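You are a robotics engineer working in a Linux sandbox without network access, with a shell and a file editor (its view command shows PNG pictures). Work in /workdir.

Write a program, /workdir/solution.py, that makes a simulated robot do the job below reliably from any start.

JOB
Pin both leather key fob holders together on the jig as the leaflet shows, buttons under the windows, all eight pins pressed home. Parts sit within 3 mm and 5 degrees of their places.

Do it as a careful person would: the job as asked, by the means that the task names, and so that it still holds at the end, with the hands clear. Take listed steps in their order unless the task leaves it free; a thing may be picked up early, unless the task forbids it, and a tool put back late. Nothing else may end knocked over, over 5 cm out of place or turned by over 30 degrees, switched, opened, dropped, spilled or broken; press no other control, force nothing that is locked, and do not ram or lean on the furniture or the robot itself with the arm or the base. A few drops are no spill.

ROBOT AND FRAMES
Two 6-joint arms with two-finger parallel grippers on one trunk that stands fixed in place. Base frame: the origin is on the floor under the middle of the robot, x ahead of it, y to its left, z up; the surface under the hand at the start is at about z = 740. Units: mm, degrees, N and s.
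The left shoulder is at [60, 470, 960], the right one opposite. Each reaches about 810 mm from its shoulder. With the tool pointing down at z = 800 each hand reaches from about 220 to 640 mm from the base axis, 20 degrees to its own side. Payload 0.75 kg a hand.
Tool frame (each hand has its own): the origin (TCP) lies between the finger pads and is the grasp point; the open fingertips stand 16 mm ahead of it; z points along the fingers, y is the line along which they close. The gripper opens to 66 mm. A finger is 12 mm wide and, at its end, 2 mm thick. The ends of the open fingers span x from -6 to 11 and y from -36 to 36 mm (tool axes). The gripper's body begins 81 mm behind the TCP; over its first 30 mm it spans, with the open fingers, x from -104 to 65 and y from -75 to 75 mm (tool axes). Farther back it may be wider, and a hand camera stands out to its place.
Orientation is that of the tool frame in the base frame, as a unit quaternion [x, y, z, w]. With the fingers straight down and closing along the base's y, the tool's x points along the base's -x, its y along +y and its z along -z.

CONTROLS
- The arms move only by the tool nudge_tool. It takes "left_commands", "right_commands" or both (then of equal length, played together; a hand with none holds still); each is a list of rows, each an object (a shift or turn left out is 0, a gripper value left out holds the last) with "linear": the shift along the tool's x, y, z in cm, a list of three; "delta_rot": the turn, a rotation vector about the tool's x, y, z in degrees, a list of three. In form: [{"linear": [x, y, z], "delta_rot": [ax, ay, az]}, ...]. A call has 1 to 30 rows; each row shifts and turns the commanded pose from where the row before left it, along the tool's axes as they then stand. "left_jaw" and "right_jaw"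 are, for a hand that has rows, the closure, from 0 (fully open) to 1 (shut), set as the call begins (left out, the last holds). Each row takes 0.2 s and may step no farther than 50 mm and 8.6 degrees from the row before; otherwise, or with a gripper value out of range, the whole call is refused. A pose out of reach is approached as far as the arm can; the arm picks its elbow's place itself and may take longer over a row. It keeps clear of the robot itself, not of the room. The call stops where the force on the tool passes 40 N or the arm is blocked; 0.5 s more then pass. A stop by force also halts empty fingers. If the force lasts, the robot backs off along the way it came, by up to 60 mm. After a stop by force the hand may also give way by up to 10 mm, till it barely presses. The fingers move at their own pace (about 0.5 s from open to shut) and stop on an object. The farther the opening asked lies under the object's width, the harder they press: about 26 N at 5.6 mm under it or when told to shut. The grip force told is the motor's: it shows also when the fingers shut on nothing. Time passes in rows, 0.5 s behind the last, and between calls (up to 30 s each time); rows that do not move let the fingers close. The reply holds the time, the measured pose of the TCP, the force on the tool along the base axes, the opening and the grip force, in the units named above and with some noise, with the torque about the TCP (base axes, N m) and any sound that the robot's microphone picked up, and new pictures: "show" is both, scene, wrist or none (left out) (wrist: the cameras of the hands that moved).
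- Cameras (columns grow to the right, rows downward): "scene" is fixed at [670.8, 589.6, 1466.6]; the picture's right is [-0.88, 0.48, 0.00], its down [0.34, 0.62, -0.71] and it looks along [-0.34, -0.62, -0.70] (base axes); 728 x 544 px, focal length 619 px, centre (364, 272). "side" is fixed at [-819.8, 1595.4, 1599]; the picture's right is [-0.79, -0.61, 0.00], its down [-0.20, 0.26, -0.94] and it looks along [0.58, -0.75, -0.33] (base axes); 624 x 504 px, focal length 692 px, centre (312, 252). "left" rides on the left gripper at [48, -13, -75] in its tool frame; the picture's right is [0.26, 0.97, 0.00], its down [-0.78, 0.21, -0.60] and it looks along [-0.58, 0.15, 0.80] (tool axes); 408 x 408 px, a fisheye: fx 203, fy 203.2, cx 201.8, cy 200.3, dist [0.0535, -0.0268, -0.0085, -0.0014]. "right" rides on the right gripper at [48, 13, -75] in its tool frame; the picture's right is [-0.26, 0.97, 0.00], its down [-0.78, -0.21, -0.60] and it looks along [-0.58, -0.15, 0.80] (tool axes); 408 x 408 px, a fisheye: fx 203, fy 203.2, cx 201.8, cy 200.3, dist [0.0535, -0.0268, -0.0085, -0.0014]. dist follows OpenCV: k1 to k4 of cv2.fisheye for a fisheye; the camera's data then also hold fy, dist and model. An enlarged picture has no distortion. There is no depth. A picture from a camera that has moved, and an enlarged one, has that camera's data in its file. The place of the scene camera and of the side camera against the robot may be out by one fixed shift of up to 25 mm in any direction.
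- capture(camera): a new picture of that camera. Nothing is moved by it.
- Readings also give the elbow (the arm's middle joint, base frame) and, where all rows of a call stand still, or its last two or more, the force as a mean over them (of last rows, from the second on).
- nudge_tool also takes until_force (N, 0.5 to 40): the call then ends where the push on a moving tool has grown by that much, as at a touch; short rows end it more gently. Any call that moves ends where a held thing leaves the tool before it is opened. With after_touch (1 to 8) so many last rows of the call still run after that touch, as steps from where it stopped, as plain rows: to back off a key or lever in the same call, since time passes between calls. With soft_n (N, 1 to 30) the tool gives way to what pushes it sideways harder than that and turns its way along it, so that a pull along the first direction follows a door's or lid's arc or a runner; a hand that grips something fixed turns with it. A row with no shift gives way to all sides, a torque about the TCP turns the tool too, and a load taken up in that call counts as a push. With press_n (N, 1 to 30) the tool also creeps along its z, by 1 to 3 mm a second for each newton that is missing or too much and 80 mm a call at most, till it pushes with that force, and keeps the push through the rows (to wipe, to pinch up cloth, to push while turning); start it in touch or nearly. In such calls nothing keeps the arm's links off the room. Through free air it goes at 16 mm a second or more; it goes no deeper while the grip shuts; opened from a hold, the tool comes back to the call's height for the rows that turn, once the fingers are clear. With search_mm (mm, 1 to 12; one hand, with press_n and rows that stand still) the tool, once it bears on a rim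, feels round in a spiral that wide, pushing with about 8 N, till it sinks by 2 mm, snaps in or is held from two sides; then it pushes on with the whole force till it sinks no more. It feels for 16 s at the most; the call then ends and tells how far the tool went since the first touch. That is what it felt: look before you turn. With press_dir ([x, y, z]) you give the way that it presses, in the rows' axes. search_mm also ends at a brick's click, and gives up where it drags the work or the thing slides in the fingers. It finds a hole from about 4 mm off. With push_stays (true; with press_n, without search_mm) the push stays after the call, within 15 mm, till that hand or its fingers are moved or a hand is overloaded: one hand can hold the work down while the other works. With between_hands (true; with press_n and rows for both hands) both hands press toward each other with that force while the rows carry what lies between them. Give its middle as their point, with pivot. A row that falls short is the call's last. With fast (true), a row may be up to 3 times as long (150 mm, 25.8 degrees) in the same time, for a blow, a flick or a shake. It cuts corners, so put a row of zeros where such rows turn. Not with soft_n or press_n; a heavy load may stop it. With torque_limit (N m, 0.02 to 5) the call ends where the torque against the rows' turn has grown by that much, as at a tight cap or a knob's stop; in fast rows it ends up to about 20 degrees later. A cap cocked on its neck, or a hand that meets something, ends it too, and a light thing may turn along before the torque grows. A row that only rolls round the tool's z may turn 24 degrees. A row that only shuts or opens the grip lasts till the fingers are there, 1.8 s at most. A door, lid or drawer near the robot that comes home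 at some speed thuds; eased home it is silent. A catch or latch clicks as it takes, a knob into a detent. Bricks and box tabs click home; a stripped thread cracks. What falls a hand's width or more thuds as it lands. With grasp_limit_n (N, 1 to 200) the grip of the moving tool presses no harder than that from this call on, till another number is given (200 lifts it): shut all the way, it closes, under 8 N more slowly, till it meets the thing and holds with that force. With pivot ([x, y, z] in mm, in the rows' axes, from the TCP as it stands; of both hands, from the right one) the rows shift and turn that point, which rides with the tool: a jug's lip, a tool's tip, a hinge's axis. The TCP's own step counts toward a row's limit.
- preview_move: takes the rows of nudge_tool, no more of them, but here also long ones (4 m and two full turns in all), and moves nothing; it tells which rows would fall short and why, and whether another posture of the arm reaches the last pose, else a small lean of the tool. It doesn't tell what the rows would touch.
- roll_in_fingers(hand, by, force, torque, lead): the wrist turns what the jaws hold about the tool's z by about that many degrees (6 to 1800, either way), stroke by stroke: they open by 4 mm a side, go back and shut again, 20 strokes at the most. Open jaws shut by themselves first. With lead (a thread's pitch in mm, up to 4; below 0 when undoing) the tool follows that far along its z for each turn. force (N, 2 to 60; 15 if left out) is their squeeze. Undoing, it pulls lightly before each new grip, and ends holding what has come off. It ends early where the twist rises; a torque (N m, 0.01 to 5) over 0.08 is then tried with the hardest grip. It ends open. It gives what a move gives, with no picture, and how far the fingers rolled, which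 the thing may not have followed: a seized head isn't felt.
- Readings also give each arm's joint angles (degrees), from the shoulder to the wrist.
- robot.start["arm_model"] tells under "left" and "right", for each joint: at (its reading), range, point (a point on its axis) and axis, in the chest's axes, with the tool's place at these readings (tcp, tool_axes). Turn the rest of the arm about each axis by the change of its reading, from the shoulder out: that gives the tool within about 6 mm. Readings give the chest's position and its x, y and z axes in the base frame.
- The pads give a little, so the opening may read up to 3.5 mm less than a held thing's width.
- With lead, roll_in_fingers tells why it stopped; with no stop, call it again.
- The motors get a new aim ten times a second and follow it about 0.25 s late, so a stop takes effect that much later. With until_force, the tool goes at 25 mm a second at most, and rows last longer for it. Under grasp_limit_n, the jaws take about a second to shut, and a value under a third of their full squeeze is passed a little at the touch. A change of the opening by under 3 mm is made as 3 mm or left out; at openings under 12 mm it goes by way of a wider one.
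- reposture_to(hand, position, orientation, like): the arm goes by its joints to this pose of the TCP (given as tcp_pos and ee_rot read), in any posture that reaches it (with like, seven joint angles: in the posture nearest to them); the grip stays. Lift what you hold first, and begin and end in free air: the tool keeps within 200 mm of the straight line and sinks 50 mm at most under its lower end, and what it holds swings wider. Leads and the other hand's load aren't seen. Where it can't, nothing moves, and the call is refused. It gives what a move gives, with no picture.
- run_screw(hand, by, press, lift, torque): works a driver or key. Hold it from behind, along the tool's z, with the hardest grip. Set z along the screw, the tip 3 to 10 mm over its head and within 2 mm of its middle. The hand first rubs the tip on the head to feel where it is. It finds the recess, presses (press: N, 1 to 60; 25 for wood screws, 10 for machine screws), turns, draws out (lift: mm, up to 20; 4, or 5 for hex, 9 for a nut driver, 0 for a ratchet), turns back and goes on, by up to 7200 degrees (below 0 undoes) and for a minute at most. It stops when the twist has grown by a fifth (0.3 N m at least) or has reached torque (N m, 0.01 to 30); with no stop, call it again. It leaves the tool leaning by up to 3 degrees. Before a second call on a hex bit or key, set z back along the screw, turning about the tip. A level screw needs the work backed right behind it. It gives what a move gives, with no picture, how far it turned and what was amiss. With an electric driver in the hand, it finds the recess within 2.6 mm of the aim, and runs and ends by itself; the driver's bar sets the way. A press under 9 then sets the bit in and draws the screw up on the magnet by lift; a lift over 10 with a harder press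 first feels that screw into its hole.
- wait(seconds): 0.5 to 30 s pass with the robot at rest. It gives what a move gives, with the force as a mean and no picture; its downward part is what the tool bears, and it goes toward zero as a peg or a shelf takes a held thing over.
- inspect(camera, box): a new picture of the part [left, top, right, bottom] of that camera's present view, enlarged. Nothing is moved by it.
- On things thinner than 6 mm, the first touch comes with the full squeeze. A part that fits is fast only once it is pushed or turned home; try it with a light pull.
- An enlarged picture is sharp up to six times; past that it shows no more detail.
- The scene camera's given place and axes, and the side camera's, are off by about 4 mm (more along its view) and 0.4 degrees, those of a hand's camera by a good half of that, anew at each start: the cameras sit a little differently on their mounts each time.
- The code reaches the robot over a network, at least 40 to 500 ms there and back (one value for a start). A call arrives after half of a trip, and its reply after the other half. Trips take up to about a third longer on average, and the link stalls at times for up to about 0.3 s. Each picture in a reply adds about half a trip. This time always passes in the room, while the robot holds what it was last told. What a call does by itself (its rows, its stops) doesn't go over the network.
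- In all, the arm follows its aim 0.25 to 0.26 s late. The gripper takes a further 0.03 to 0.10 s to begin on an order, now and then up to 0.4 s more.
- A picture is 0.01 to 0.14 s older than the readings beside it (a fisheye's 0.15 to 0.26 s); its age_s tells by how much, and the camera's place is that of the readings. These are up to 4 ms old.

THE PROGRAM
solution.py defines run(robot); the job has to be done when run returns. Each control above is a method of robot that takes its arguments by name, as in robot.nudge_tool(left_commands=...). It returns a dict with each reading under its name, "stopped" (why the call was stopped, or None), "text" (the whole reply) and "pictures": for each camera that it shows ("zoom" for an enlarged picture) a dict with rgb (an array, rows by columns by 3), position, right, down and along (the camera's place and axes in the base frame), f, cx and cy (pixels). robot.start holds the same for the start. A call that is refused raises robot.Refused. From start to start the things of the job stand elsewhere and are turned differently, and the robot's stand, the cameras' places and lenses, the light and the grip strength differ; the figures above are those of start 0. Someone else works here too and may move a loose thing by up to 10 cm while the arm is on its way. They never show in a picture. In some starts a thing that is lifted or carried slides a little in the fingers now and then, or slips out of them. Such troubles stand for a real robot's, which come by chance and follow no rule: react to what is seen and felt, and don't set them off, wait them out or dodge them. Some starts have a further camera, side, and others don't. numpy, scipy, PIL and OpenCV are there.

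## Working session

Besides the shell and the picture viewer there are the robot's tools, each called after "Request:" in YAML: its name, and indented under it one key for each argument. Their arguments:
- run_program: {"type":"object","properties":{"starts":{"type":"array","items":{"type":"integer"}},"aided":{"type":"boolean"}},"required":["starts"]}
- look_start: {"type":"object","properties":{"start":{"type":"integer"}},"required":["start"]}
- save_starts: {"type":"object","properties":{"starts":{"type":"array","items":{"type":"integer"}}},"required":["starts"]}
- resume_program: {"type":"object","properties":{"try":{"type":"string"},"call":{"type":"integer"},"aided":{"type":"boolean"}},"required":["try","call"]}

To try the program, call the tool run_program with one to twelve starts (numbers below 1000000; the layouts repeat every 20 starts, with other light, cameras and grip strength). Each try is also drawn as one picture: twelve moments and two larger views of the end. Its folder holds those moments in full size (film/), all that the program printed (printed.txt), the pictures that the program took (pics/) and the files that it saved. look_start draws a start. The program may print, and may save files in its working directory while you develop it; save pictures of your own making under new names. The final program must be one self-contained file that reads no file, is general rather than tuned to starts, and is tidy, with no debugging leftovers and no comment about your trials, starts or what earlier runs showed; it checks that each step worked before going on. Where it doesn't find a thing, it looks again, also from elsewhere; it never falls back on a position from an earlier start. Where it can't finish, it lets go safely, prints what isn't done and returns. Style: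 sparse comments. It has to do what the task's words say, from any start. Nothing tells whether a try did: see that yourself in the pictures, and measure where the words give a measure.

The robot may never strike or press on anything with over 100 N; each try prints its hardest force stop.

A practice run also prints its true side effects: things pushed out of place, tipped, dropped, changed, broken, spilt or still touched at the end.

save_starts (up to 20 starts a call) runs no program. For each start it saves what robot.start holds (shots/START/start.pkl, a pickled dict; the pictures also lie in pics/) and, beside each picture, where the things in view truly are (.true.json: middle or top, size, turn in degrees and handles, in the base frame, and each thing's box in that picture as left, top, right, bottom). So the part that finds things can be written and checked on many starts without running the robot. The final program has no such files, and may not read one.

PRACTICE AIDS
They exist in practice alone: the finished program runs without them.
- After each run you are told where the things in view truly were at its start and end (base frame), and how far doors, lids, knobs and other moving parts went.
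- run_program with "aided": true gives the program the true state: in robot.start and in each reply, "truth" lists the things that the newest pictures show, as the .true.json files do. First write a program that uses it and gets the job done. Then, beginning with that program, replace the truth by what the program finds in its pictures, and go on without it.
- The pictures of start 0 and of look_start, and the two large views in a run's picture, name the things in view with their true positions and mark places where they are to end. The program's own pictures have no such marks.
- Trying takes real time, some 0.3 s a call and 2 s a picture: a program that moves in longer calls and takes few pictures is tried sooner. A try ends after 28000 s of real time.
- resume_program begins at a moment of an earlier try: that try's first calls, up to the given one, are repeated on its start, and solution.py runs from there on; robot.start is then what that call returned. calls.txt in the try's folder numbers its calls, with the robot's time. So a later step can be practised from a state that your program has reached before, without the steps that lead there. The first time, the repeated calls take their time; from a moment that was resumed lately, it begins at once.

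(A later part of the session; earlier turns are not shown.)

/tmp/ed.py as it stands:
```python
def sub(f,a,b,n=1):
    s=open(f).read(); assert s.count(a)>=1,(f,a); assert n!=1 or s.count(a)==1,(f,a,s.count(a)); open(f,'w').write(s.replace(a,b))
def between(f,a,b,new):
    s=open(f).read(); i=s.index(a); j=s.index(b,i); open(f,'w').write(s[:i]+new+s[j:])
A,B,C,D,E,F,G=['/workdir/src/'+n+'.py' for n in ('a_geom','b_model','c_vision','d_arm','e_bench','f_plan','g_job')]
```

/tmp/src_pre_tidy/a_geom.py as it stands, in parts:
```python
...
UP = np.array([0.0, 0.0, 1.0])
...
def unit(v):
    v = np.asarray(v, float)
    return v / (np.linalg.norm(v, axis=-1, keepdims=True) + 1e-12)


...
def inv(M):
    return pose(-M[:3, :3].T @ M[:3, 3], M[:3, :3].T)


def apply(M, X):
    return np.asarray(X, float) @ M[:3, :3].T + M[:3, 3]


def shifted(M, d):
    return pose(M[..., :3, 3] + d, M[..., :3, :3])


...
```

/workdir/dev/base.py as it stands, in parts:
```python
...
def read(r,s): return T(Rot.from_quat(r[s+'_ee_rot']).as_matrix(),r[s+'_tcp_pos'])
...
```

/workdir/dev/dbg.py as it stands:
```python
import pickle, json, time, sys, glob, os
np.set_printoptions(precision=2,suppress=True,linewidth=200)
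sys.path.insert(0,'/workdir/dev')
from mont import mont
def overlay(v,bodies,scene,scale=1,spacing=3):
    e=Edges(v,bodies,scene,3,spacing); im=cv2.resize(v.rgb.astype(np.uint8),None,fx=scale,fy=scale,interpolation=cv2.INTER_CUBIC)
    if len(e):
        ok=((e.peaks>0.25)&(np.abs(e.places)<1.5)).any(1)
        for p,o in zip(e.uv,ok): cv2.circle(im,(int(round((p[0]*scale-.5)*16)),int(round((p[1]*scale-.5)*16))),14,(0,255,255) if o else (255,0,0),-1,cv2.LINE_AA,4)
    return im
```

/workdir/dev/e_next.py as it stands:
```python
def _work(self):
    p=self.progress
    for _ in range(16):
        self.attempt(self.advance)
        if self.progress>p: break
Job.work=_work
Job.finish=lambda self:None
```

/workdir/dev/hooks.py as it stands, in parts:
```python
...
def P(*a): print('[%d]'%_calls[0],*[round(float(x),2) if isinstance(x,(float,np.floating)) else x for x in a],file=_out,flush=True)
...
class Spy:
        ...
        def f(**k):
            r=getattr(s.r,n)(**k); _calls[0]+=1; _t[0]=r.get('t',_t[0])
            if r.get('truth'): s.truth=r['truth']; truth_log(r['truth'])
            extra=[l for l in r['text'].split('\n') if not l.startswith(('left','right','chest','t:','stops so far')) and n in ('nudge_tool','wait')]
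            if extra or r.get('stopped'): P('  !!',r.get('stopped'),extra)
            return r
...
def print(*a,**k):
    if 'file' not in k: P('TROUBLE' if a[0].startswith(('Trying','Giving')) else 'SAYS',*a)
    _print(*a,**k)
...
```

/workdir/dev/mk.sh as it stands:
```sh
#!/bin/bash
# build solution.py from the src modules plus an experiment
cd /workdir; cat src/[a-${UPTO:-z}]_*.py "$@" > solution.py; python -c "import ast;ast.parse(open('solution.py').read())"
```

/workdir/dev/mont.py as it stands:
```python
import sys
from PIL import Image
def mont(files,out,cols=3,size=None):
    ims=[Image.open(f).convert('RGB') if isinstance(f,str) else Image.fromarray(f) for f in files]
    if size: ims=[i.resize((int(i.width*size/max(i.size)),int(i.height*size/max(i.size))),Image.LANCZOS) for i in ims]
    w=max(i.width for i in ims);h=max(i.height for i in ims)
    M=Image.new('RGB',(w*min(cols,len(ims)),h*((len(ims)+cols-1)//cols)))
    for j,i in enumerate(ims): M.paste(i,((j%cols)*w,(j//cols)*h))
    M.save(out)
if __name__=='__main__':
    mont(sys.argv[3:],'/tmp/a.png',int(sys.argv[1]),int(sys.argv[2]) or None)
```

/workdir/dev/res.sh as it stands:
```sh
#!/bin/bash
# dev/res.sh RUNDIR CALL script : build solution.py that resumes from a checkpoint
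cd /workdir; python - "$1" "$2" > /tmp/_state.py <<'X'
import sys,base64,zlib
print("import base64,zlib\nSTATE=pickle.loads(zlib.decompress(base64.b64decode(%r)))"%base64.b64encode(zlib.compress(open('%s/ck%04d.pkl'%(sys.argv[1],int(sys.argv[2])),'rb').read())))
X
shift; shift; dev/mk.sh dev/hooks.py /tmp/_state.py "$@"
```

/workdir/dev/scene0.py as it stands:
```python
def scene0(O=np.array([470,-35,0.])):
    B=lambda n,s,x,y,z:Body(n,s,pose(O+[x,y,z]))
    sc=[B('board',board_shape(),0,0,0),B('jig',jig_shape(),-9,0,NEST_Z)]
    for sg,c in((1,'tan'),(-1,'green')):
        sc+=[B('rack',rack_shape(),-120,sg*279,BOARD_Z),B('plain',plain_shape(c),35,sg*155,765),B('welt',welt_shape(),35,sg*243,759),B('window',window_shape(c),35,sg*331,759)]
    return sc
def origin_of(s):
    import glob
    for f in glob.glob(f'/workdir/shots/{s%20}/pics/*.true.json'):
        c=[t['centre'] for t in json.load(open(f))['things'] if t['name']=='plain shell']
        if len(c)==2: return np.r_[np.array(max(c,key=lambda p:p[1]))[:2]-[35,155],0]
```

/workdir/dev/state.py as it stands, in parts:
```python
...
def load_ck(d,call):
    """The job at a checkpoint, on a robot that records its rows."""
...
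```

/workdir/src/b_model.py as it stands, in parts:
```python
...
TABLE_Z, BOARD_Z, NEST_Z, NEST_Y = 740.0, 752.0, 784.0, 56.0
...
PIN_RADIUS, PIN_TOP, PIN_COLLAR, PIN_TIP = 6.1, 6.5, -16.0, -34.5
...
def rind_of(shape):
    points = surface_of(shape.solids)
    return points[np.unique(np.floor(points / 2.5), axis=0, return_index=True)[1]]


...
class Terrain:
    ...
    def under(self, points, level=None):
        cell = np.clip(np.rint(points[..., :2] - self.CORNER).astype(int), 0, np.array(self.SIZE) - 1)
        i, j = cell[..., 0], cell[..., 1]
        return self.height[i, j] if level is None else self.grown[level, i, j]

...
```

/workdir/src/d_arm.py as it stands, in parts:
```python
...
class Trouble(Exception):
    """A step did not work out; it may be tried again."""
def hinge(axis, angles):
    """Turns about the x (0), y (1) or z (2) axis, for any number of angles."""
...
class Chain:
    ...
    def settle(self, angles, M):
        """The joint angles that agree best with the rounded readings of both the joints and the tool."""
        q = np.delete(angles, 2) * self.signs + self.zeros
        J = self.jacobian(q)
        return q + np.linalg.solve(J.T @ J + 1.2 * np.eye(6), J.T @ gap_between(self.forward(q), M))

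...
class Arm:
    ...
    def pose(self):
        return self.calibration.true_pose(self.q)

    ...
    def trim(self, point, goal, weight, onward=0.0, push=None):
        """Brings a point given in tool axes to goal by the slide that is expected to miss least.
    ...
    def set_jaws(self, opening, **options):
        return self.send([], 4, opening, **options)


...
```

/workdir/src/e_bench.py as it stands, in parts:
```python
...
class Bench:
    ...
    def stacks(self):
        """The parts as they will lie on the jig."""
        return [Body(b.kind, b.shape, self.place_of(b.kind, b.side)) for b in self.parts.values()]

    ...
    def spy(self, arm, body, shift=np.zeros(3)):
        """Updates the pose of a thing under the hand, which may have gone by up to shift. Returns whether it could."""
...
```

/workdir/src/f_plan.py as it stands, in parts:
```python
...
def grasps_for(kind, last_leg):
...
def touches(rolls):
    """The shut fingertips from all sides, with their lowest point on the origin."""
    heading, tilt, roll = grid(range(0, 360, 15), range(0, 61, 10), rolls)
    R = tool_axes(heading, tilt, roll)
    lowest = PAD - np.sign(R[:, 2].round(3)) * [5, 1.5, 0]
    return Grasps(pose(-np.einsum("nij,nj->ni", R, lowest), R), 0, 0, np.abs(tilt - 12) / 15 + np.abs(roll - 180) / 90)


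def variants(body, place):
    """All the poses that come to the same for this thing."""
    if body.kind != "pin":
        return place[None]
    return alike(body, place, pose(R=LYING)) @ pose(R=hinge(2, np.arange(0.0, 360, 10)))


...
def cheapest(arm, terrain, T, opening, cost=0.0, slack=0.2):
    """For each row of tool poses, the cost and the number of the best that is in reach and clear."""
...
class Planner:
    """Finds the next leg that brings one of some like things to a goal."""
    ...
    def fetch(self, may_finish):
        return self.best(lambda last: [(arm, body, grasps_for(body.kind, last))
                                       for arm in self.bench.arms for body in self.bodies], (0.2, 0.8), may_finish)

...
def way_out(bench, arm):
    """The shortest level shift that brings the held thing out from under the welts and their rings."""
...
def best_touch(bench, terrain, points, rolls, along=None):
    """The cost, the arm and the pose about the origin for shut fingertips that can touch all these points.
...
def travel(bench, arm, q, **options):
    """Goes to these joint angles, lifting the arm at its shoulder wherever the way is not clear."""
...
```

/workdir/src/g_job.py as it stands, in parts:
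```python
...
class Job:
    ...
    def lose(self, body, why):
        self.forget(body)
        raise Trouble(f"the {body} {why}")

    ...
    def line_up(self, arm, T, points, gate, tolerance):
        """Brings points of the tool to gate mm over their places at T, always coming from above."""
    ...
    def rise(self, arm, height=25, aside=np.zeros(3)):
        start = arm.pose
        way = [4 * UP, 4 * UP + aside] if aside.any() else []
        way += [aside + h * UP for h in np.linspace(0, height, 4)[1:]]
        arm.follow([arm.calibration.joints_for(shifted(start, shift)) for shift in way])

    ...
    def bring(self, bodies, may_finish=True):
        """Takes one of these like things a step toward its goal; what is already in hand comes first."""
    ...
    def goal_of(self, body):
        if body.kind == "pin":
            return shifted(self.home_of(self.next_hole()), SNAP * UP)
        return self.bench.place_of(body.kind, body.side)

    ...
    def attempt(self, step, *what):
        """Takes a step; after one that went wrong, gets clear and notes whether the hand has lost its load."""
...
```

```bash
cd /workdir && sed -n 761,835p runs/042_start46/dbg.txt | cut -c1-230; sed -n 176,262p runs/042_start31/dbg.txt | grep -v "reg " | cut -c1-200
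```

```text
[808] DRAG ['brass pin at [ 123.9 -331.6  746.1] head -94 pitch 0.1']
[814]     reg right [-0.01 -0.22 -0.12 -0.02 -0.01 -0.02] 0.63/78 
[815]     spy [-0.27 -0.26 -0.19  0.11 -0.01  1.43] ['0.61/96', '0.66/103'] o104_spy.jpg
[816]     jaws 0 0.0 18.2
[823]     sink () [ 9.32 -1.51 19.16] -> [0.29 0.24 0.76] 7 calls [10.3   5.02  1.21  0.86  0.86  0.86  0.76]
[824]       trim 2.5 [0.55 0.15 3.72]
[825]       trim 2.5 [0.56 0.16 3.82]
[826]       trim 2.5 [-3.87  0.81  2.49]
[827]       truth stitching pin [ 598. -381.  746.] yaw -3.0 tilt 90
[827]       trim 2.5 [1.55 1.67 0.97]
[828]       truth stitching pin [ 600. -381.  746.] yaw -3.0 tilt 90
[828]       trim 2.5 [-0.17  2.19  0.68]
[830]     jaws 40 39.9 0.1
[832]     reg right [-0.19  0.05 -0.13  0.02  0.03 -0.06] 0.62/74 
[833]     spy [ 4.83 -0.46 -0.24  0.2  -0.01 -1.05] ['0.62/78', '0.63/79', '0.60/75', '0.63/79', '0.64/83'] o105_spy.jpg
[833] DRAGGED ['brass pin at [ 128.4 -332.3  745.6] head -94 pitch -0.2'] right head -13 tilt 21 camz 0.4 yz -0.0
[833] DRAG ['brass pin at [ 128.4 -332.3  745.6] head -94 pitch -0.2']
[836]     reg right [-0.31  0.07 -0.18 -0.04  0.02 -0.02] 0.99/119 
[837]     spy [-0.14  0.27 -0.05  0.09 -0.01  0.19] ['0.65/117'] o106_spy.jpg
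[838]     jaws 0 0.0 18.4
[842]     sink () [ 1.02 -0.93 16.84] -> [0.4  0.4  0.74] 4 calls [8.01 3.95 1.23 0.74]
[843]       trim 2.5 [-1.21  0.03 -0.12]
[844]       trim 2.5 [0.04 0.34 0.13]
[845]       truth stitching pin [ 596. -381.  746.] yaw -3.0 tilt 90
[845]       trim 2.5 [ 0.18 -0.47  0.59]
[846]       truth stitching pin [ 592. -381.  746.] yaw 177.0 tilt 90
[846]       trim 2.5 [-0.39 -0.65  0.32]
[847]       trim 2.5 [ 3.24 -2.24  2.35]
[849]     jaws 40 39.9 0.0
[851]     reg right [ 0.1   0.02  0.14 -0.02 -0.05  0.  ] 0.99/125 
[852]     spy [-6.4   0.3  -0.14  0.17 -0.02  1.07] ['0.74/123', '0.73/121', '0.74/123', '0.75/126'] o107_spy.jpg
[852] DRAGGED ['brass pin at [ 121.9 -331.7  745.5] head -92 pitch -0.5'] right head -15 tilt 10 camz 0.2 yz -0.0
[852] DRAG ['brass pin at [ 121.9 -331.7  745.5] head -92 pitch -0.5']
[855]     reg right [ 0.01 -0.05 -0.08 -0.03 -0.03  0.01] 0.99/122 
[856]     spy [ 0.21  0.12  0.01 -0.07  0.01 -0.51] ['0.66/119'] o108_spy.jpg
[857]     jaws 0 0.0 18.0
[861]     sink () [ 9.75 -2.52 18.86] -> [0.74 0.43 0.23] 4 calls [10.06  4.7   1.33  0.23]
[862]       trim 2.5 [1.59 0.67 2.61]
[863]       trim 2.5 [1.63 0.59 2.68]
[864]       trim 2.5 [-3.16  1.5   1.96]
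[865]       truth stitching pin [ 595. -383.  746.] yaw -4.0 tilt 90
[865]   !! stopped in row 4 (right hand): the force on the tool passed its limit at 40 N (the readings are from after the stop); the commanded pose is now the measured one ['stopped in row 4 (right hand): the force on the tool pas
[865] DRAGGED ['brass pin at [ 122.1 -331.6  745.5] head -93 pitch -0.4'] right head -13 tilt 10 camz 0.2 yz -0.0
[865] TROUBLE Trying again: the right hand met something.
[867] DRAG ['brass pin at [ 122.1 -331.6  745.5] head -93 pitch -0.4']
[871]     reg right [-0.4  -0.15 -0.26  0.01  0.08 -0.05] 0.84/103 
[872]     spy [ 4.56 -2.81 -0.01 -0.34  0.02 -0.52] ['0.68/99'] o109_spy.jpg
[873]     jaws 0 0.0 18.1
[877]     sink () [ 1.51  3.66 20.55] -> [0.14 0.36 0.74] 4 calls [10.41  4.9   1.84  0.74]
[878]       trim 2.5 [1.73 0.15 1.34]
[879]       trim 2.5 [0.83 0.33 1.1 ]
[880]       truth stitching pin [ 598. -383.  746.] yaw -3.0 tilt 90
[880]       trim 2.5 [0.12 0.39 1.28]
[881]       truth stitching pin [ 602. -383.  746.] yaw -3.0 tilt 90
[881]       trim 2.5 [1.44 0.39 1.49]
[882]       truth stitching pin [ 604. -383.  746.] yaw -3.0 tilt 90
[882]       trim 2.5 [0.68 0.27 1.02]
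[884]     jaws 40 39.9 0.1
[886]     reg right [ 0.14 -0.19  0.29 -0.02 -0.03  0.  ] 0.93/94 
[887]     spy [ 6.85  0.12 -0.07 -0.14  0.01  0.52] ['0.84/123', '0.84/122', '0.83/120', '0.84/121'] o110_spy.jpg
[887] DRAGGED ['brass pin at [ 133.5 -334.3  745.4] head -93 pitch 0.1'] right head -0 tilt 20 camz -0.3 yz -0.0
[887] PICK right brass pin at [ 133.5 -334.3  745.4] head -93 pitch 0.1 head 87 tilt 15 camz -0.3 yz -0.0 w 7.7 open 18.5 cost 21.36 last False
[890]     reg right [-0.19  0.08 -0.31 -0.01  0.03  0.03] 1.00/82 
[891]     spy [-0.22  0.61 -0.19 -0.61  0.03  0.59] ['0.74/125'] o111_spy.jpg
[894]     sink () [ 1.16  1.88 16.03] -> [ 0.42 -0.57  0.49] 3 calls [6.74 2.6  0.49]
[896]     reg right [-0.12 -0.1  -0.05 -0.02  0.02  0.03] 0.99/73 
[897]     spy [-0.16 -0.04 -0.07 -0.42  0.02 -0.06] ['0.76/132'] o112_spy.jpg
[897]    steered [ 0.95 22.44] [ 1.2  -0.13 -0.24]
[901]     sink (0,) [ 0.68 -0.64 22.14] -> [ 0.34 -0.    0.44] 4 calls [11.82  5.85  1.76  0.44]
[902]     home_in [ 0.34 -0.    0.74] -> [0.35 0.   0.63] 1 calls None
[903]     jaws 0 6.3 22.6
[904]       truth stitching pin [ 604. -383.  772.] yaw -2.0 tilt 89
[904] STOP brass pin [-135.    0.  758.] head 150 tilt 16 camz -0.3 yz 0.0
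[905]       truth stitching pin [425. -68. 855.] yaw 50.0 tilt 90
[906]       truth stitching pin [346. -44. 771.] yaw 60.0 tilt 88
[202] DRAG ['black remote at [126.    3.6 756.8] rot [-18.3  25.2 -71.3]']
[206]     spy [-0.61  1.01 -0.32 -0.32  0.86 -0.23] ['0.97/120'] o033_spy.jpg
[207]     jaws 0 0.0 25.2
[211]     sink () [-0.8  -0.82 12.92] -> [ 0.4 -0.1  0.2] 4 calls [6.16 2.41 0.99 0.2 ]
[212]       trim 2.5 [-0.15 -0.88 -0.03]
[213]       truth stitching pin [588. 301. 752.] yaw -49.0 tilt 109
[213]       trim 2.5 [-0.25 -0.7  -0.04]
[214]       truth car remote [607. -30. 749.] yaw -87.0 tilt 0
[214]       trim 2.5 [-1.39 -1.8  -7.51]
[215]       trim 2.5 [-1.48 -1.26 -8.  ]
[216]       trim 2.5 [-2.17 -2.2  -7.74]
[218]     jaws 40 40.0 0.1
[221]     spy [  8.9   -0.37   1.1    6.25 -13.9  -14.9 ] ['0.57/154', '0.58/156', '0.57/153', '0.19/44', '0.22/50', '0.21/48', '0.21/49', '0.21/41', '0.07/7', '0.09/8', '0.09/8', '0.10/8', '0.66/180'
[221] DRAGGED ['black remote at [134.3   4.3 757.5] rot [ -1.6  20.5 -85.3]'] right head 45 tilt 39 camz 0.6 yz -0.0
[221] PICK right black remote at [134.3   4.3 757.5] rot [ -1.6  20.5 -85.3] head 22 tilt 33 camz 0.5 yz -0.2 w 58.0 open 66.0 cost 14.11 last True
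[227]     spy [  2.47   0.03  -8.95 -11.38 -13.96  -0.63] ['0.47/172', '0.83/288'] o035_spy.jpg
[227] TROUBLE Trying again: the black remote needs another grasp.
[229] DRAG ['black remote at [136.8   4.4 748.6] rot [ -0.    0.8 -86.8]']
[233]     spy [ 1.38 -1.38  0.04 -0.28 -0.47  0.37] ['0.82/229'] o036_spy.jpg
[234]     jaws 0 0.0 24.5
[237]     sink () [-1.46 -1.37  9.72] -> [ 0.6   0.3  -0.18] 3 calls [ 5.01  1.84 -0.18]
[238]       trim 2.5 [1.77 1.79 1.36]
[239]       trim 2.5 [1.72 1.29 1.35]
[240]       trim 2.5 [1.93 0.46 1.56]
[241]       trim 2.5 [1.23 0.17 1.58]
[242]       trim 2.5 [-0.2   0.48  1.63]
[244]     jaws 40 40.0 0.1
[247]     spy [-0.59 -0.16 -0.04 -0.19  0.05 -0.61] ['0.80/146', '0.80/145', '0.80/146', '0.82/149', '0.19/39', '0.12/23', '0.12/24', '0.12/25', '0.18/38', '0.17/36', '0.14/32', '0.15/34'] o037_spy.jp
[247] DRAGGED ['black remote at [137.6   2.8 748.6] rot [ -0.1   0.1 -87. ]'] right head 60 tilt 49 camz -0.8 yz 0.0
[247] TROUBLE Trying again: the black remote did not budge.
[249] DRAG ['black remote at [137.6   2.8 748.6] rot [ -0.1   0.1 -87. ]']
[255]     spy [ 0.46 -0.16 -0.   -0.45 -0.56  1.2 ] ['0.77/187'] o039_spy.jpg
[256]     jaws 0 0.0 25.1
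[260]     sink () [-1.13 -2.05 15.59] -> [-0.7  -0.13 -0.62] 4 calls [ 8.16  3.66  4.32 -0.62]
[261]       trim 2.5 [-0.83 -0.03  2.09]
[262]       trim 2.5 [-0.19  1.1   1.59]
[263]       trim 2.5 [ 0.89 -0.11  1.73]
[264]       trim 2.5 [-2.01  2.07 -5.49]
[265]       trim 2.5 [-2.18  1.64 -5.05]
[267]     jaws 40 40.0 0.0
[270]     spy [-0.66 -0.02  0.08 -0.33 -0.13 -0.41] ['0.80/115', '0.79/113', '0.78/111', '0.77/109', '0.20/28', '0.19/27', '0.12/18', '0.10/15', '0.09/14', '0.11/17', '0.10/16', '0.07/12'] o040_spy.jp
[270] DRAGGED ['black remote at [137.4   2.7 748.7] rot [ -0.2  -1.1 -86.2]'] left head -62 tilt 50 camz -0.8 yz -0.0
[270] TROUBLE Trying again: the black remote did not budge.
[272] DRAG ['black remote at [137.4   2.7 748.7] rot [ -0.2  -1.1 -86.2]']
[279]     spy [-0.47 -0.13  0.04  0.73  0.05 -0.68] ['0.68/219'] o041_spy.jpg
[280]     jaws 0 0.0 25.1
[283]     sink () [ 1.6   1.6  15.52] -> [ 0.42 -0.52  0.41] 3 calls [7.4  3.13 0.41]
[284]       trim 2.5 [0.48 0.04 1.57]
[285]       trim 2.5 [0.51 0.05 1.57]
[286]       truth car remote [606. -32. 749.] yaw -87.0 tilt 0
[286]       trim 2.5 [-4.52  5.97  1.61]
[287]       truth car remote [612. -43. 749.] yaw -87.0 tilt 0
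[287]       trim 2.5 [-3.46  3.43  1.86]
[288]       truth car remote [617. -52. 749.] yaw -87.0 tilt 0
[288]       trim 2.5 [-2.78  1.09  2.21]
[290]     jaws 40 40.0 0.1
[293]     spy [  9.42 -21.47  -0.37   0.13   0.22   0.14] ['0.19/52', '0.19/52', '0.19/52', '0.19/53', '0.94/253', '0.93/250', '0.93/250', '0.93/250', '0.92/248', '0.93/249', '0.92/248', '0.16/38'] o0
[293] DRAGGED ['black remote at [146.4 -18.9 748.3] rot [  0.3  -0.2 -86.8]'] right head 60 tilt 40 camz 0.6 yz -0.0
[293] DRAG ['black remote at [146.4 -18.9 748.3] rot [  0.3  -0.2 -86.8]']
[297]     spy [ 0.11 -0.76  0.07  0.13  0.41 -0.01] ['0.93/278'] o043_spy.jpg
[298]     jaws 0 0.0 25.1
[301]     sink () [-1.28  0.17 12.5 ] -> [-0.88 -0.14  0.45] 3 calls [5.3  1.48 0.45]
[302]       truth car remote [619. -50. 749.] yaw -87.0 tilt 0
[302]       trim 2.5 [2.34 1.84 1.56]
[303]       trim 2.5 [0.48 0.32 1.8 ]
[304]       truth car remote [614. -58. 749.] yaw -87.0 tilt 0
[304]       trim 2.5 [-2.73  3.37  1.72]
[305]       truth car remote [615. -68. 749.] yaw -87.0 tilt 0
[305]       trim 2.5 [-1.87  3.64  1.92]
[306]       truth car remote [615. -77. 749.] yaw -87.0 tilt 0
[306]       trim 2.5 [-1.91  2.91  1.81]
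[307]       truth car remote [615. -79. 749.] yaw -87.0 tilt 0
[308]     jaws 40 40.0 0.1
[311]     spy [ -1.9  -25.56  -0.21   0.     0.06   0.  ] ['0.18/55', '0.19/56', '0.18/55', '0.18/53', '0.27/80', '0.93/263', '0.92/262', '0.93/264', '0.92/262', '0.93/265', '0.93/264', '0.18/45'] o04
[311] DRAGGED ['black remote at [144.8 -45.2 748.2] rot [  0.1   0.3 -86.8]'] right head 62 tilt 38 camz 0.6 yz -0.0
[311] PICK right black remote at [144.8 -45.2 748.2] rot [  0.1   0.3 -86.8] head 3 tilt 30 camz 0.5 yz -0.0 w 58.0 open 66.0 cost 10.85 last True
```

```bash
cd /workdir && python dev/mont.py 3 480 runs/044_start46/o001_spy.jpg runs/044_start46/o002_spy.jpg runs/044_start46/o009_spy.jpg runs/044_start46/o014_spy.jpg runs/044_start46/o019_spy.jpg runs/044_start46/o022_reg.jpg; cat dev/x.sh; cat /tmp/t19.py
```

```text
#!/bin/bash
# run a dev script on top of the src modules
cd /workdir; f=$(mktemp /tmp/x_XXXX.py); cat src/[a-${UPTO:-z}]_*.py dev/dbg.py dev/scene0.py dev/state.py "$1" > $f; shift; python $f "$@"; rm $f
rng=np.random.default_rng(int(sys.argv[1])); pool={'pin':[],'remote':[]}
for n in range(20):
    b=true_bench(n)
    for x in b.loose:
        if x.kind in pool and abs(lean_of(x.pose)-90*(x.kind=='pin'))<3: pool[x.kind].append(inv(b.board.pose)@x.pose)
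def make():
    n=int(rng.integers(20)); b=true_bench(n); b.loose=[x for x in b.loose if x.kind not in pool]
    for x in [b.parts['remote',s] for s in (1,-1)]+[Body('pin',b.pin_shape,pose()) for _ in range(8)]:
        ter=b.terrain(); rind=rind_of(x.shape)
        while True:
            M=pool[x.kind][rng.integers(len(pool[x.kind]))]; M=b.board.pose@pose(M[:3,3]+np.r_[rng.normal(0,10,2),0],rot_z(rng.uniform(0,360))@M[:3,:3])
            Q=apply(M,rind); floor=ter.under(M[:3,3])
            if (ter.under(Q,1)-Q[:,2]).max()<0.8 and Q[:,2].min()-floor<1: break
        x.pose=M; b.loose.append(x)
    return n,b
for it in range(int(sys.argv[2])):
    n,b=make(); log=[]; t=time.time(); stuck=0
    def bring(bodies,goal,fin=True):
        global stuck
        vain=[]; s=''
        for k in range(14):
            L=Planner(b,bodies,goal).fetch(fin)
            if L is None:
                (cost,arm,tool,top,shift),body=min([(plan_drag(b,x,vain),x) for x in bodies],key=lambda p:p[0][0])
                s+=' DRAG %s %s %.0f'%(body.kind if s else relp(b,body),(body.at-b.board.at)[:2].round(),cost)
                if np.isinf(cost): break
                Q=apply(body.pose,rind_of(body.shape))
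                vain.append((body.at,shift))
                if (b.terrain(body).under(Q+0.8*shift)-Q[:,2]).max()>2: s+='x'
                else: body.pose=shifted(body.pose,0.8*shift); b.settle(body)
                continue
            L.body.pose=L.place
            if L.last or not fin:
                if s.count('DRAG')>1: log.append(s)
                return L.body
            s+=' stop'
        log.append('STUCK '+s); stuck+=1; return bodies[0]
    goal=lambda s,hx,hy:b.place_of('window shell',s)@pose([hx,hy,FLANGE-PIN_COLLAR+4.5])
    for _ in range(5):
        pins=[p for p in b.pins if boxed_in(b,p)]
        if pins and not stuck: bring(pins,goal(1,*HOLES[0]),False)
    for kind in LAYERS:
        for s in (1,-1): bring([b.parts[kind,s]],b.place_of(kind,s))
    stack(b); free=b.pins
    for hx,hy in HOLES:
        for s in (1,-1): free.remove(bring(free,goal(s,hx,hy)))
    print(n,b.board.at[:2],'stuck',stuck,'%.0fs'%(time.time()-t),flush=True)
    for l in log: print('     ',l[:700],flush=True)
```

View /tmp/a.png

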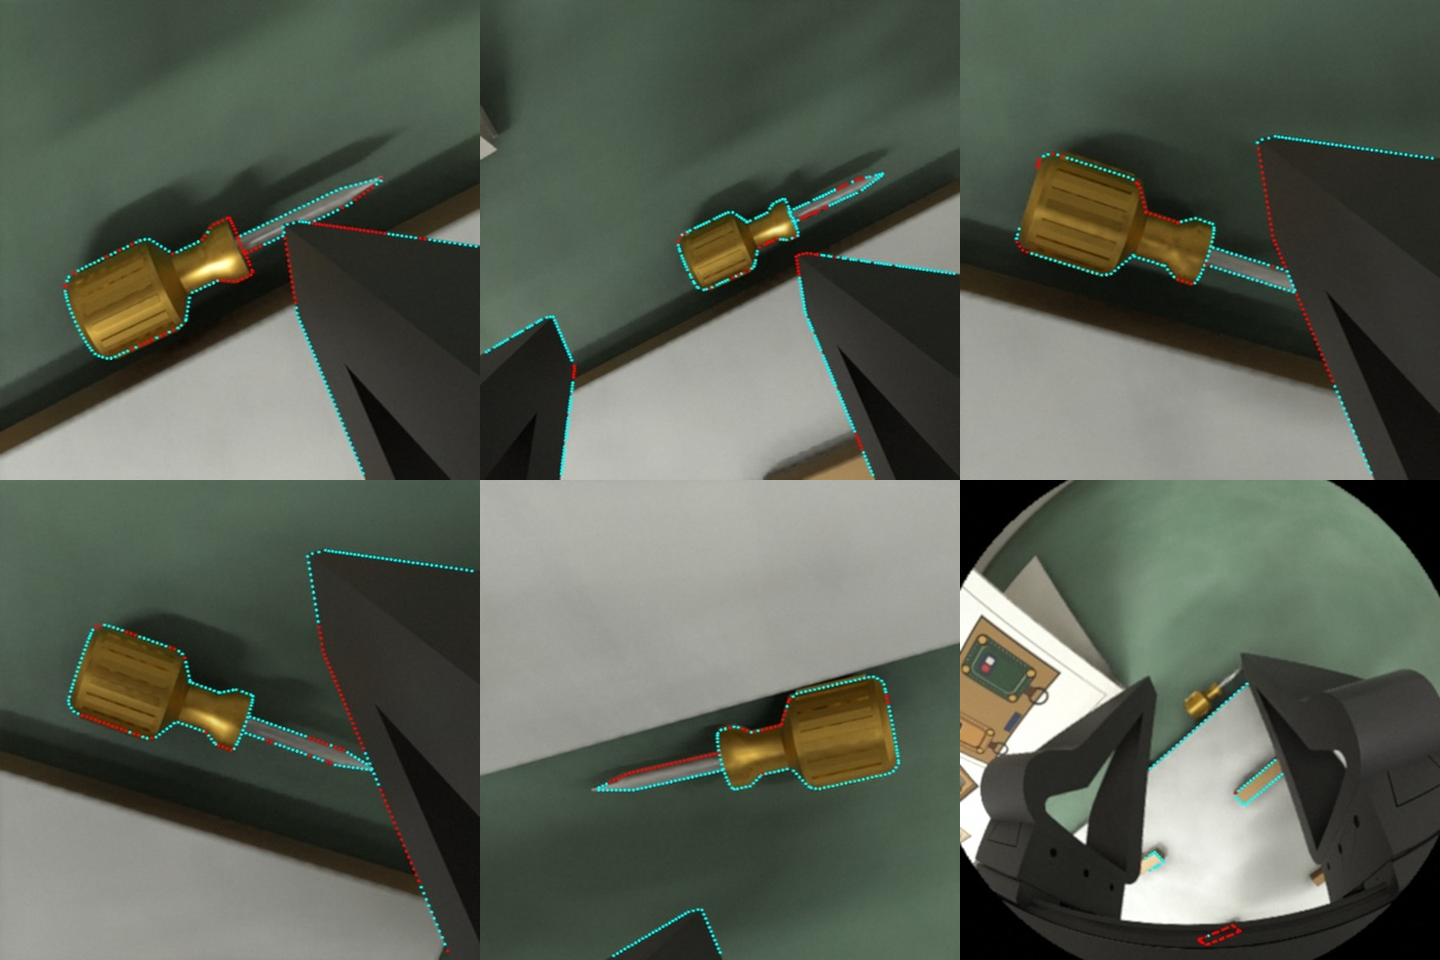

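```bash
cd /workdir && python - <<'X'
exec(open('/tmp/ed.py').read())
between(F,"def boxed_in(bench, pin):","def way_out(",'''def fetching_cost(bench, terrain, pin, place, last):
    """What the best grasp would cost on a pin in this place."""
    grasps = grasps_for("pin", last)
    tools = variants(pin, place) @ grasps.tools[:, None]
    return min(cheapest(arm, terrain, tools, grasps.opening[:, None])[0].min() for arm in bench.arms)


def boxed_in(bench, pin):
    """Whether a pin lies so near the jig that the stacks would be in the way of picking it up."""
    x, y, _ = apply(inv(bench.jig.pose), pin.at)
    if abs(x + 10) > 125 or abs(y) > 160:
        return False
    later = bench.terrain(pin, bench.stacks())
    covered = later.under(apply(pin.pose, rind_of(pin.shape)), 3).max() > NEST_Z - 1
    return covered or fetching_cost(bench, later, pin, pin.pose, True) > 10


''')
between(F,"def best_touch(","def travel(",'''def best_touch(bench, terrain, points, rolls):
    """The cost, the arm and the pose about the origin for shut fingertips that can touch all these points."""
    tips, found = touches(rolls), []
    for arm in bench.arms:
        cost = tips.cost + sum(cheapest(arm, terrain, shifted(tips.tools, p)[:, None], 0)[0] for p in points)
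        found.append((cost.min(), arm, tips.tools[cost.argmin()]))
    return min(found, key=lambda f: f[0])


def prospect(bench, terrain, body, way, earlier):
    """A cost for moving a hemmed-in thing this way: low where that frees it, high where it was tried or came from."""
    rind = apply(body.pose, rind_of(body.shape))

    def blocked(distance):
        return max((terrain.under(rind + k * distance * way) - rind[:, 2]).max() for k in (0.3, 0.6, 1))

    near = [terrain.under(body.at + k * way, level) - rind[:, 2].min() for k in (14, 25) for level in (4, 5, 6, 7)]
    far = min(math.dist((body.at + 25 * way)[:2], arm.chain.shoulder[:2]) for arm in bench.arms) - 600
    cost = np.minimum(np.abs(near), 25).mean() + (max(far, 0) / 20) ** 2 + way[0] / 2
    for at, went in earlier:
        distance = math.dist(at, body.at)
        cost += 8 * (distance < 40 and way @ unit(went if distance < 2 else at - body.at) > 0.8)
    if body.kind != "pin":
        return cost + 4 * np.clip(blocked(22) - 1, 0, 8)
    for distance in (6, 12, 24):
        if blocked(distance) > 2:
            return cost + 30 + 120 / distance
        if np.isfinite(fetching_cost(bench, terrain, body, shifted(body.pose, distance * way), False)):
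            return cost + distance / 2
    return cost + 30


def plan_drag(bench, body, earlier):
    """How a fingertip on a hemmed-in thing can roll or draw it into the open: cost, arm, tool, start and shift."""
    terrain, rind = bench.terrain(body), apply(body.pose, rind_of(body.shape))
    if body.kind == "pin" and abs(body.pose[2, 2]) < 0.7:
        top, across = body.at + PIN_RADIUS * UP, unit(np.cross(body.pose[:3, 2], UP))
        strokes = [(0, top - 2 * k * across, 11 * k * across) for k in (1, -1)]
        strokes += [(6, top, 24 * k * np.cross(across, UP)) for k in (1, -1)]
    else:
        knob = apply(body.pose, [-10 * (body.kind == "remote"), 0, 0])
        top = rind[np.argmax(rind[:, 2] - 0.15 * np.linalg.norm(rind[:, :2] - knob[:2], axis=1))]
        strokes = [(0, top, 28 * way) for way in hinge(2, np.arange(0.0, 360, 30))[:, :, 0]]
    strokes = [(cost + prospect(bench, terrain, body, unit(shift), earlier), at, shift) for cost, at, shift in strokes]
    found = []
    for worth, at, shift in sorted(strokes, key=lambda s: s[0])[:4]:
        cost, arm, tool = best_touch(bench, terrain, [at, at + shift], (0, 90, 180, 270))
        found.append((cost + worth, arm, tool, at, shift))
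    return min(found, key=lambda f: f[0])


''')
between(G,"        top, start, point, lead = top","    def bring(",'''        top, start, point = top + body.at - start, body.at, inv(tool)[:3, 3]
        outward = unit((top - arm.chain.shoulder) * [1, 1, 0])
        self.drags.append((start, shift))
        arm.set_jaws(0)
        self.line_up(arm, shifted(tool, top), [point], 3, 1.2)
        for goal in [top, *np.linspace(top, top + shift, 2 + int(np.linalg.norm(shift) / 4))]:
            arm.trim(point, goal, 1, 0, 2.5)
            if abs((goal - apply(arm.pose, point)) @ outward) > 4.5:
                break  # the arm is stiff this way, and would press hard
        self.rise(arm)
        arm.set_jaws(40)
        if not bench.spy(arm, body, shift):
            self.lose(body, "has got away")
        if math.dist(body.at, start) < 2:
            raise Trouble(f"the {body} did not budge")
        if body.kind == "pin" and abs(body.pose[2, 2]) < 0.04:
            bench.settle(body)

''')
X
cat > /tmp/t20.py <<'X'
import time
for run,ck in (('runs/042_start46',808),('runs/044_start46',908),('runs/044_start46',928),('runs/044_start46',1064)):
    job=load_ck(run,ck); b=job.bench
    pin=[p for p in b.pins if p not in job.pinned.values()][0]; b.settle(pin)
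    t=time.time(); L=Planner(b,[pin],job.goal_of(pin)).fetch(True); t1=time.time()-t
    t=time.time(); c,arm,tool,top,shift=plan_drag(b,pin,[]); z=tool[:3,2]
    print((pin.at-b.board.at).round(1),L and L.cost,'%.1fs'%t1,'|',round(c,1),arm.side,shift.round(1),'head %.0f tilt %.0f'%(np.degrees(np.arctan2(z[1],z[0])),np.degrees(np.arccos(-z[2]))),'%.1fs'%(time.time()-t))
    print([round(prospect(b,b.terrain(pin),pin,np.array(w,float),[]),1) for w in ((1,0,0),(-1,0,0),(0,1,0),(0,-1,0))])
X
dev/x.sh /tmp/t20.py
```

```text
[ 123.  -331.9  746.1] None 0.5s | 22.0 right [11.  -0.8  0. ] head -30 tilt 10 1.4s
[np.float64(21.8), np.float64(62.1), np.float64(38.9), np.float64(38.9)]
[ 128.1 -331.1  746.1] None 0.6s | 15.1 right [ -1.3 -24.    0. ] head 60 tilt 10 1.3s
[np.float64(25.5), np.float64(51.2), np.float64(36.9), np.float64(9.0)]
[ 122.2 -331.1  746.1] None 0.5s | 24.6 right [11.  -0.5  0. ] head 30 tilt 20 1.6s
[np.float64(24.1), np.float64(62.1), np.float64(41.7), np.float64(41.7)]
[ 122.2 -331.6  746.1] None 0.5s | 24.7 right [11.  -0.4  0. ] head 75 tilt 20 1.7s
[np.float64(24.1), np.float64(62.1), np.float64(41.7), np.float64(41.7)]
```

```bash
cd /workdir && dev/res.sh runs/042_start46 808 dev/e_next.py
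```

```text
(no output)
```

Request:
resume_program:
  try: "042_start46"
  call: 808
  aided: true

```text
start 46: the program ran to its end; ended at 1572 s after 98 calls; force stops 0; side effects: none; picture: runs/045_start46/film.png
truly, at the start (base frame, mm): plain shell middle [505.0, 120.0, 763.0], turned 0.0 degrees; car remote middle [353.0, 81.0, 761.0], turned 109.0 degrees; ring welt middle [489.0, 208.0, 761.0], turned 0.0 degrees; window shell middle [505.0, 296.0, 765.0], turned 0.0 degrees; plain shell middle [505.0, -190.0, 763.0], turned 0.0 degrees; car remote middle [584.0, 15.0, 761.0], turned 51.0 degrees; ring welt middle [489.0, -278.0, 761.0], turned 0.0 degrees; window shell middle [505.0, -366.0, 765.0], turned 0.0 degrees; stitching pin middle [431.0, 304.0, 758.0], turned 169.0 degrees; stitching pin middle [315.0, 21.0, 758.0], turned 55.0 degrees; stitching pin middle [383.0, 305.0, 758.0], turned -117.0 degrees; stitching pin middle [313.0, 157.0, 758.0], turned -158.0 degrees; stitching pin middle [384.0, -279.0, 758.0], turned 98.0 degrees; stitching pin middle [435.0, -171.0, 758.0], turned 115.0 degrees; stitching pin middle [359.0, -67.0, 758.0], turned -32.0 degrees; stitching pin middle [593.0, -381.0, 746.0], turned -93.0 degrees
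truly, at the end (base frame, mm): plain shell middle [461.0, 21.0, 783.0], turned 0.0 degrees; car remote middle [461.0, 21.0, 791.0], turned 0.0 degrees; ring welt middle [444.0, 21.0, 790.0], turned 0.0 degrees; window shell middle [461.0, 21.0, 798.0], turned 1.0 degrees; plain shell middle [462.0, -91.0, 783.0], turned 0.0 degrees; car remote middle [462.0, -91.0, 791.0], turned 0.0 degrees; ring welt middle [445.0, -91.0, 790.0], turned 0.0 degrees; window shell middle [461.0, -91.0, 798.0], turned 0.0 degrees; stitching pin middle [425.0, 42.0, 803.0], turned 67.0 degrees; stitching pin middle [425.0, -70.0, 803.0], turned 169.0 degrees; stitching pin middle [498.0, -113.0, 803.0], turned 166.0 degrees; stitching pin middle [425.0, -1.0, 802.0], turned 176.0 degrees; stitching pin middle [498.0, -1.0, 803.0], turned 176.0 degrees; stitching pin middle [498.0, -70.0, 802.0], turned 169.0 degrees; stitching pin middle [498.0, 42.0, 803.0], turned 119.0 degrees; stitching pin middle [425.0, -113.0, 801.0], turned -113.0 degrees
Not done: 8 of the eight pins are not pressed home.
```

```bash
cd /workdir && grep -v "reg \|sink\|push \|sharp" runs/045_start46/dbg.txt | cut -c1-200 | head -120
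```

```text
[808] DRAG ['brass pin at [ 123.9 -331.6  746.1] head -94 pitch 0.1']
[815]     spy [-0.05 -0.14  0.06  0.01  0.    1.11] ['0.66/123'] o001_spy.jpg
[816]     jaws 0 0.0 18.6
[821]       truth stitching pin [ 593. -381.  746.] yaw -3.0 tilt 90
[821]       trim 2.5 [-1.04 -0.71 -0.83]
[822]       truth stitching pin [ 593. -381.  746.] yaw 177.0 tilt 90
[822]       trim 2.5 [-1.29 -0.72 -0.73]
[823]       truth stitching pin [ 596. -381.  746.] yaw -3.0 tilt 90
[823]       trim 2.5 [-0.29 -0.26 -0.12]
[824]       trim 2.5 [-0.93 -0.1  -0.39]
[825]       truth stitching pin [ 599. -381.  746.] yaw -3.0 tilt 90
[825]       trim 2.5 [-0.38  0.11 -0.41]
[827]     jaws 40 39.9 0.1
[830]     spy [ 4.78 -0.11 -0.09  0.11 -0.01 -0.27] ['0.69/116', '0.69/116', '0.70/119', '0.68/115'] o002_spy.jpg
[830] DRAGGED ['brass pin at [ 128.6 -331.8  746.1] head -93 pitch -0.0'] right head -27 tilt 11 camz 0.2 yz -0.0
[830] PICK right brass pin at [ 128.6 -331.8  746.1] head -93 pitch -0.0 head 120 tilt 18 camz 0.3 yz -0.2 w 7.7 open 12.5 cost 29.7 last False
[836]     spy [ 0.38 -0.04  0.02  0.08 -0.01 -0.63] ['0.75/87'] o003_spy.jpg
[843]     spy [-0.19 -0.12 -0.18  0.2  -0.02  1.29] ['0.74/111'] o004_spy.jpg
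[843]    steered [ 0.6  22.12] [-0.33  0.21 -1.13]
[847]     home_in [-0.08 -0.5  -0.1 ] -> [-0.08 -0.5  -0.1 ] 0 calls None
[848]     jaws 0 6.3 23.0
[849]       truth stitching pin [ 599. -380.  771.] yaw -3.0 tilt 89
[849] STOP brass pin [-135.    0.  758.] head 150 tilt 15 camz 0.3 yz -0.0
[850]       truth stitching pin [440. -77. 855.] yaw 47.0 tilt 90
[851]       truth stitching pin [344. -42. 773.] yaw 60.0 tilt 89
[854]     hold [ 0.68 -0.52  0.42  0.06  0.55 -0.52] 0.75/130 gap 6.3 o005_hold.jpg
[855]       truth stitching pin [348. -41. 767.] yaw 59.0 tilt 89
[856]       truth stitching pin [348. -41. 763.] yaw 59.0 tilt 89
[857]       truth stitching pin [349. -41. 760.] yaw 59.0 tilt 89
[858]       truth stitching pin [349. -40. 758.] yaw 61.0 tilt 90
[858]     jaws 12.5 12.3 0.0
[859] PICK right brass pin at [-133.9    0.5  758.1] head -29 pitch -0.0 head -29 tilt 30 camz -0.5 yz -0.0 w 12.2 open 23.0 cost 0.17 last True
[863]     spy [ 0.78  1.2   0.28  0.2   0.35 -0.06] ['0.82/122'] o006_spy.jpg
[871]     spy [-0.56  0.18  0.43  0.13  0.24 -0.22] ['0.85/124'] o007_spy.jpg
[871]    steered [ 1.13 11.06] [-0.87 -0.47  0.34]
[875]     home_in [ 0.58 -0.02  0.86] -> [ 0.49 -0.12  0.46] 1 calls None
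[876]     jaws 0 10.5 22.8
[877]       truth stitching pin [348. -42. 782.] yaw 61.0 tilt 90
[877] INSERT (-1, -36.5, -21.5) 0 head 20 tilt 59 camz 0.9 yz 0.0
[878]       truth stitching pin [ 427. -110.  846.] yaw -115.0 tilt 1
[879]       truth stitching pin [ 424. -113.  830.] yaw -114.0 tilt 1
[882]     hold [ 0.19  0.07 -0.56 -0.01 -0.07 -0.09] 0.81/87 gap 10.5 
[882]     track [ 0.31 -0.77  0.    0.   -0.    0.57] off [ 0.22 -0.85  0.28  0.29  0.5  -0.25] 0.68/177 o008_track.jpg
[883]       truth stitching pin [ 425. -112.  824.] yaw -114.0 tilt 2
[884]       truth stitching pin [ 425. -112.  820.] yaw -114.0 tilt 2
[885]       truth stitching pin [ 425. -112.  818.] yaw -114.0 tilt 2
[888]     hold [ 0.15  0.04 -0.38  0.23  0.58  0.2 ] 0.72/79 gap 10.5 
[888]     track [-0.02 -0.07  0.    0.    0.   -0.08] off [ 0.2  -0.92  0.28  0.29  0.5  -0.33] 0.68/147 o009_track.jpg
[888]    steered [ 0.72 18.49] [-0.44  0.14  0.63]
[889]       truth stitching pin [ 426. -112.  815.] yaw -114.0 tilt 2
[890]       truth stitching pin [ 426. -113.  812.] yaw -114.0 tilt 2
[890]   PUSHED -0.05
[892]       truth stitching pin [ 426. -112.  810.] yaw -115.0 tilt 3
[894]       truth stitching pin [ 425. -113.  809.] yaw -113.0 tilt 0
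[895]       truth stitching pin [ 424. -113.  805.] yaw -111.0 tilt 4
[896]       truth stitching pin [ 424. -113.  803.] yaw -112.0 tilt 2
[898]       truth stitching pin [ 425. -112.  801.] yaw -112.0 tilt 1
[901]   PUSHED 0.86
[902]     jaws 23.0 22.5 0.1
[906] RESULT pin [-0.48 -0.78  5.88] lean 1.21 0.83/71 o010_pin.jpg
[906] SAYS Not done: 8 of the eight pins are not pressed home.
[906] friction [-0.52 -0.35  0.09  0.01  0.05  0.01 -0.37  0.04  0.84  0.21 -0.12 -0.  ]
[906] friction [-0.19  0.4  -0.08  0.03  0.05 -0.02 -0.03 -0.1  -0.18  0.07  0.02  0.02]
[906] END cpu 7.45 t 1570.7
```

```bash
cd /workdir && cat > dev/e_drag.py <<'X'
def _work(self):
    global prospect
    b=self.bench; pin=[p for p in b.pins if p not in self.pinned.values()][0]
    for w in ((0,-1),(0,1),(-1,0),(1,0),(1,0),(1,0),(0,1),(0,-1),(-1,0),(-1,0)):
        prospect=lambda bench,terrain,body,way,earlier: 100*(1-way[:2]@w)
        P('WAY',w)
        self.attempt(self.drag,[pin])
        if self.lost_at is not None: break
Job.work=_work
Job.finish=lambda self:None
X
dev/res.sh runs/042_start46 808 dev/e_drag.py
```

```text
(no output)
```

Request:
resume_program:
  try: "042_start46"
  call: 808
  aided: true

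```text
start 46: the program ran to its end; ended at 1760 s after 213 calls; force stops 0; side effects: none; picture: runs/046_start46/film.png
truly, at the start (base frame, mm): plain shell middle [505.0, 120.0, 763.0], turned 0.0 degrees; car remote middle [353.0, 81.0, 761.0], turned 109.0 degrees; ring welt middle [489.0, 208.0, 761.0], turned 0.0 degrees; window shell middle [505.0, 296.0, 765.0], turned 0.0 degrees; plain shell middle [505.0, -190.0, 763.0], turned 0.0 degrees; car remote middle [584.0, 15.0, 761.0], turned 51.0 degrees; ring welt middle [489.0, -278.0, 761.0], turned 0.0 degrees; window shell middle [505.0, -366.0, 765.0], turned 0.0 degrees; stitching pin middle [431.0, 304.0, 758.0], turned 169.0 degrees; stitching pin middle [315.0, 21.0, 758.0], turned 55.0 degrees; stitching pin middle [383.0, 305.0, 758.0], turned -117.0 degrees; stitching pin middle [313.0, 157.0, 758.0], turned -158.0 degrees; stitching pin middle [384.0, -279.0, 758.0], turned 98.0 degrees; stitching pin middle [435.0, -171.0, 758.0], turned 115.0 degrees; stitching pin middle [359.0, -67.0, 758.0], turned -32.0 degrees; stitching pin middle [593.0, -381.0, 746.0], turned -93.0 degrees
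truly, at the end (base frame, mm): plain shell middle [461.0, 21.0, 783.0], turned 0.0 degrees; car remote middle [461.0, 21.0, 791.0], turned 0.0 degrees; ring welt middle [444.0, 21.0, 790.0], turned 0.0 degrees; window shell middle [461.0, 21.0, 798.0], turned 1.0 degrees; plain shell middle [461.0, -91.0, 783.0], turned 0.0 degrees; car remote middle [462.0, -91.0, 791.0], turned 0.0 degrees; ring welt middle [445.0, -91.0, 790.0], turned 0.0 degrees; window shell middle [461.0, -91.0, 798.0], turned 0.0 degrees; stitching pin middle [425.0, 42.0, 803.0], turned 67.0 degrees; stitching pin middle [425.0, -70.0, 803.0], turned 169.0 degrees; stitching pin middle [498.0, -113.0, 803.0], turned 166.0 degrees; stitching pin middle [425.0, -1.0, 802.0], turned 176.0 degrees; stitching pin middle [498.0, -1.0, 803.0], turned 176.0 degrees; stitching pin middle [498.0, -70.0, 802.0], turned 168.0 degrees; stitching pin middle [498.0, 42.0, 803.0], turned 119.0 degrees; stitching pin middle [589.0, -372.0, 746.0], turned 169.0 degrees
Trying again: the brass pin did not budge.
Trying again: the brass pin did not budge.
Trying again: the brass pin did not budge.
Not done: 8 of the eight pins are not pressed home.
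```

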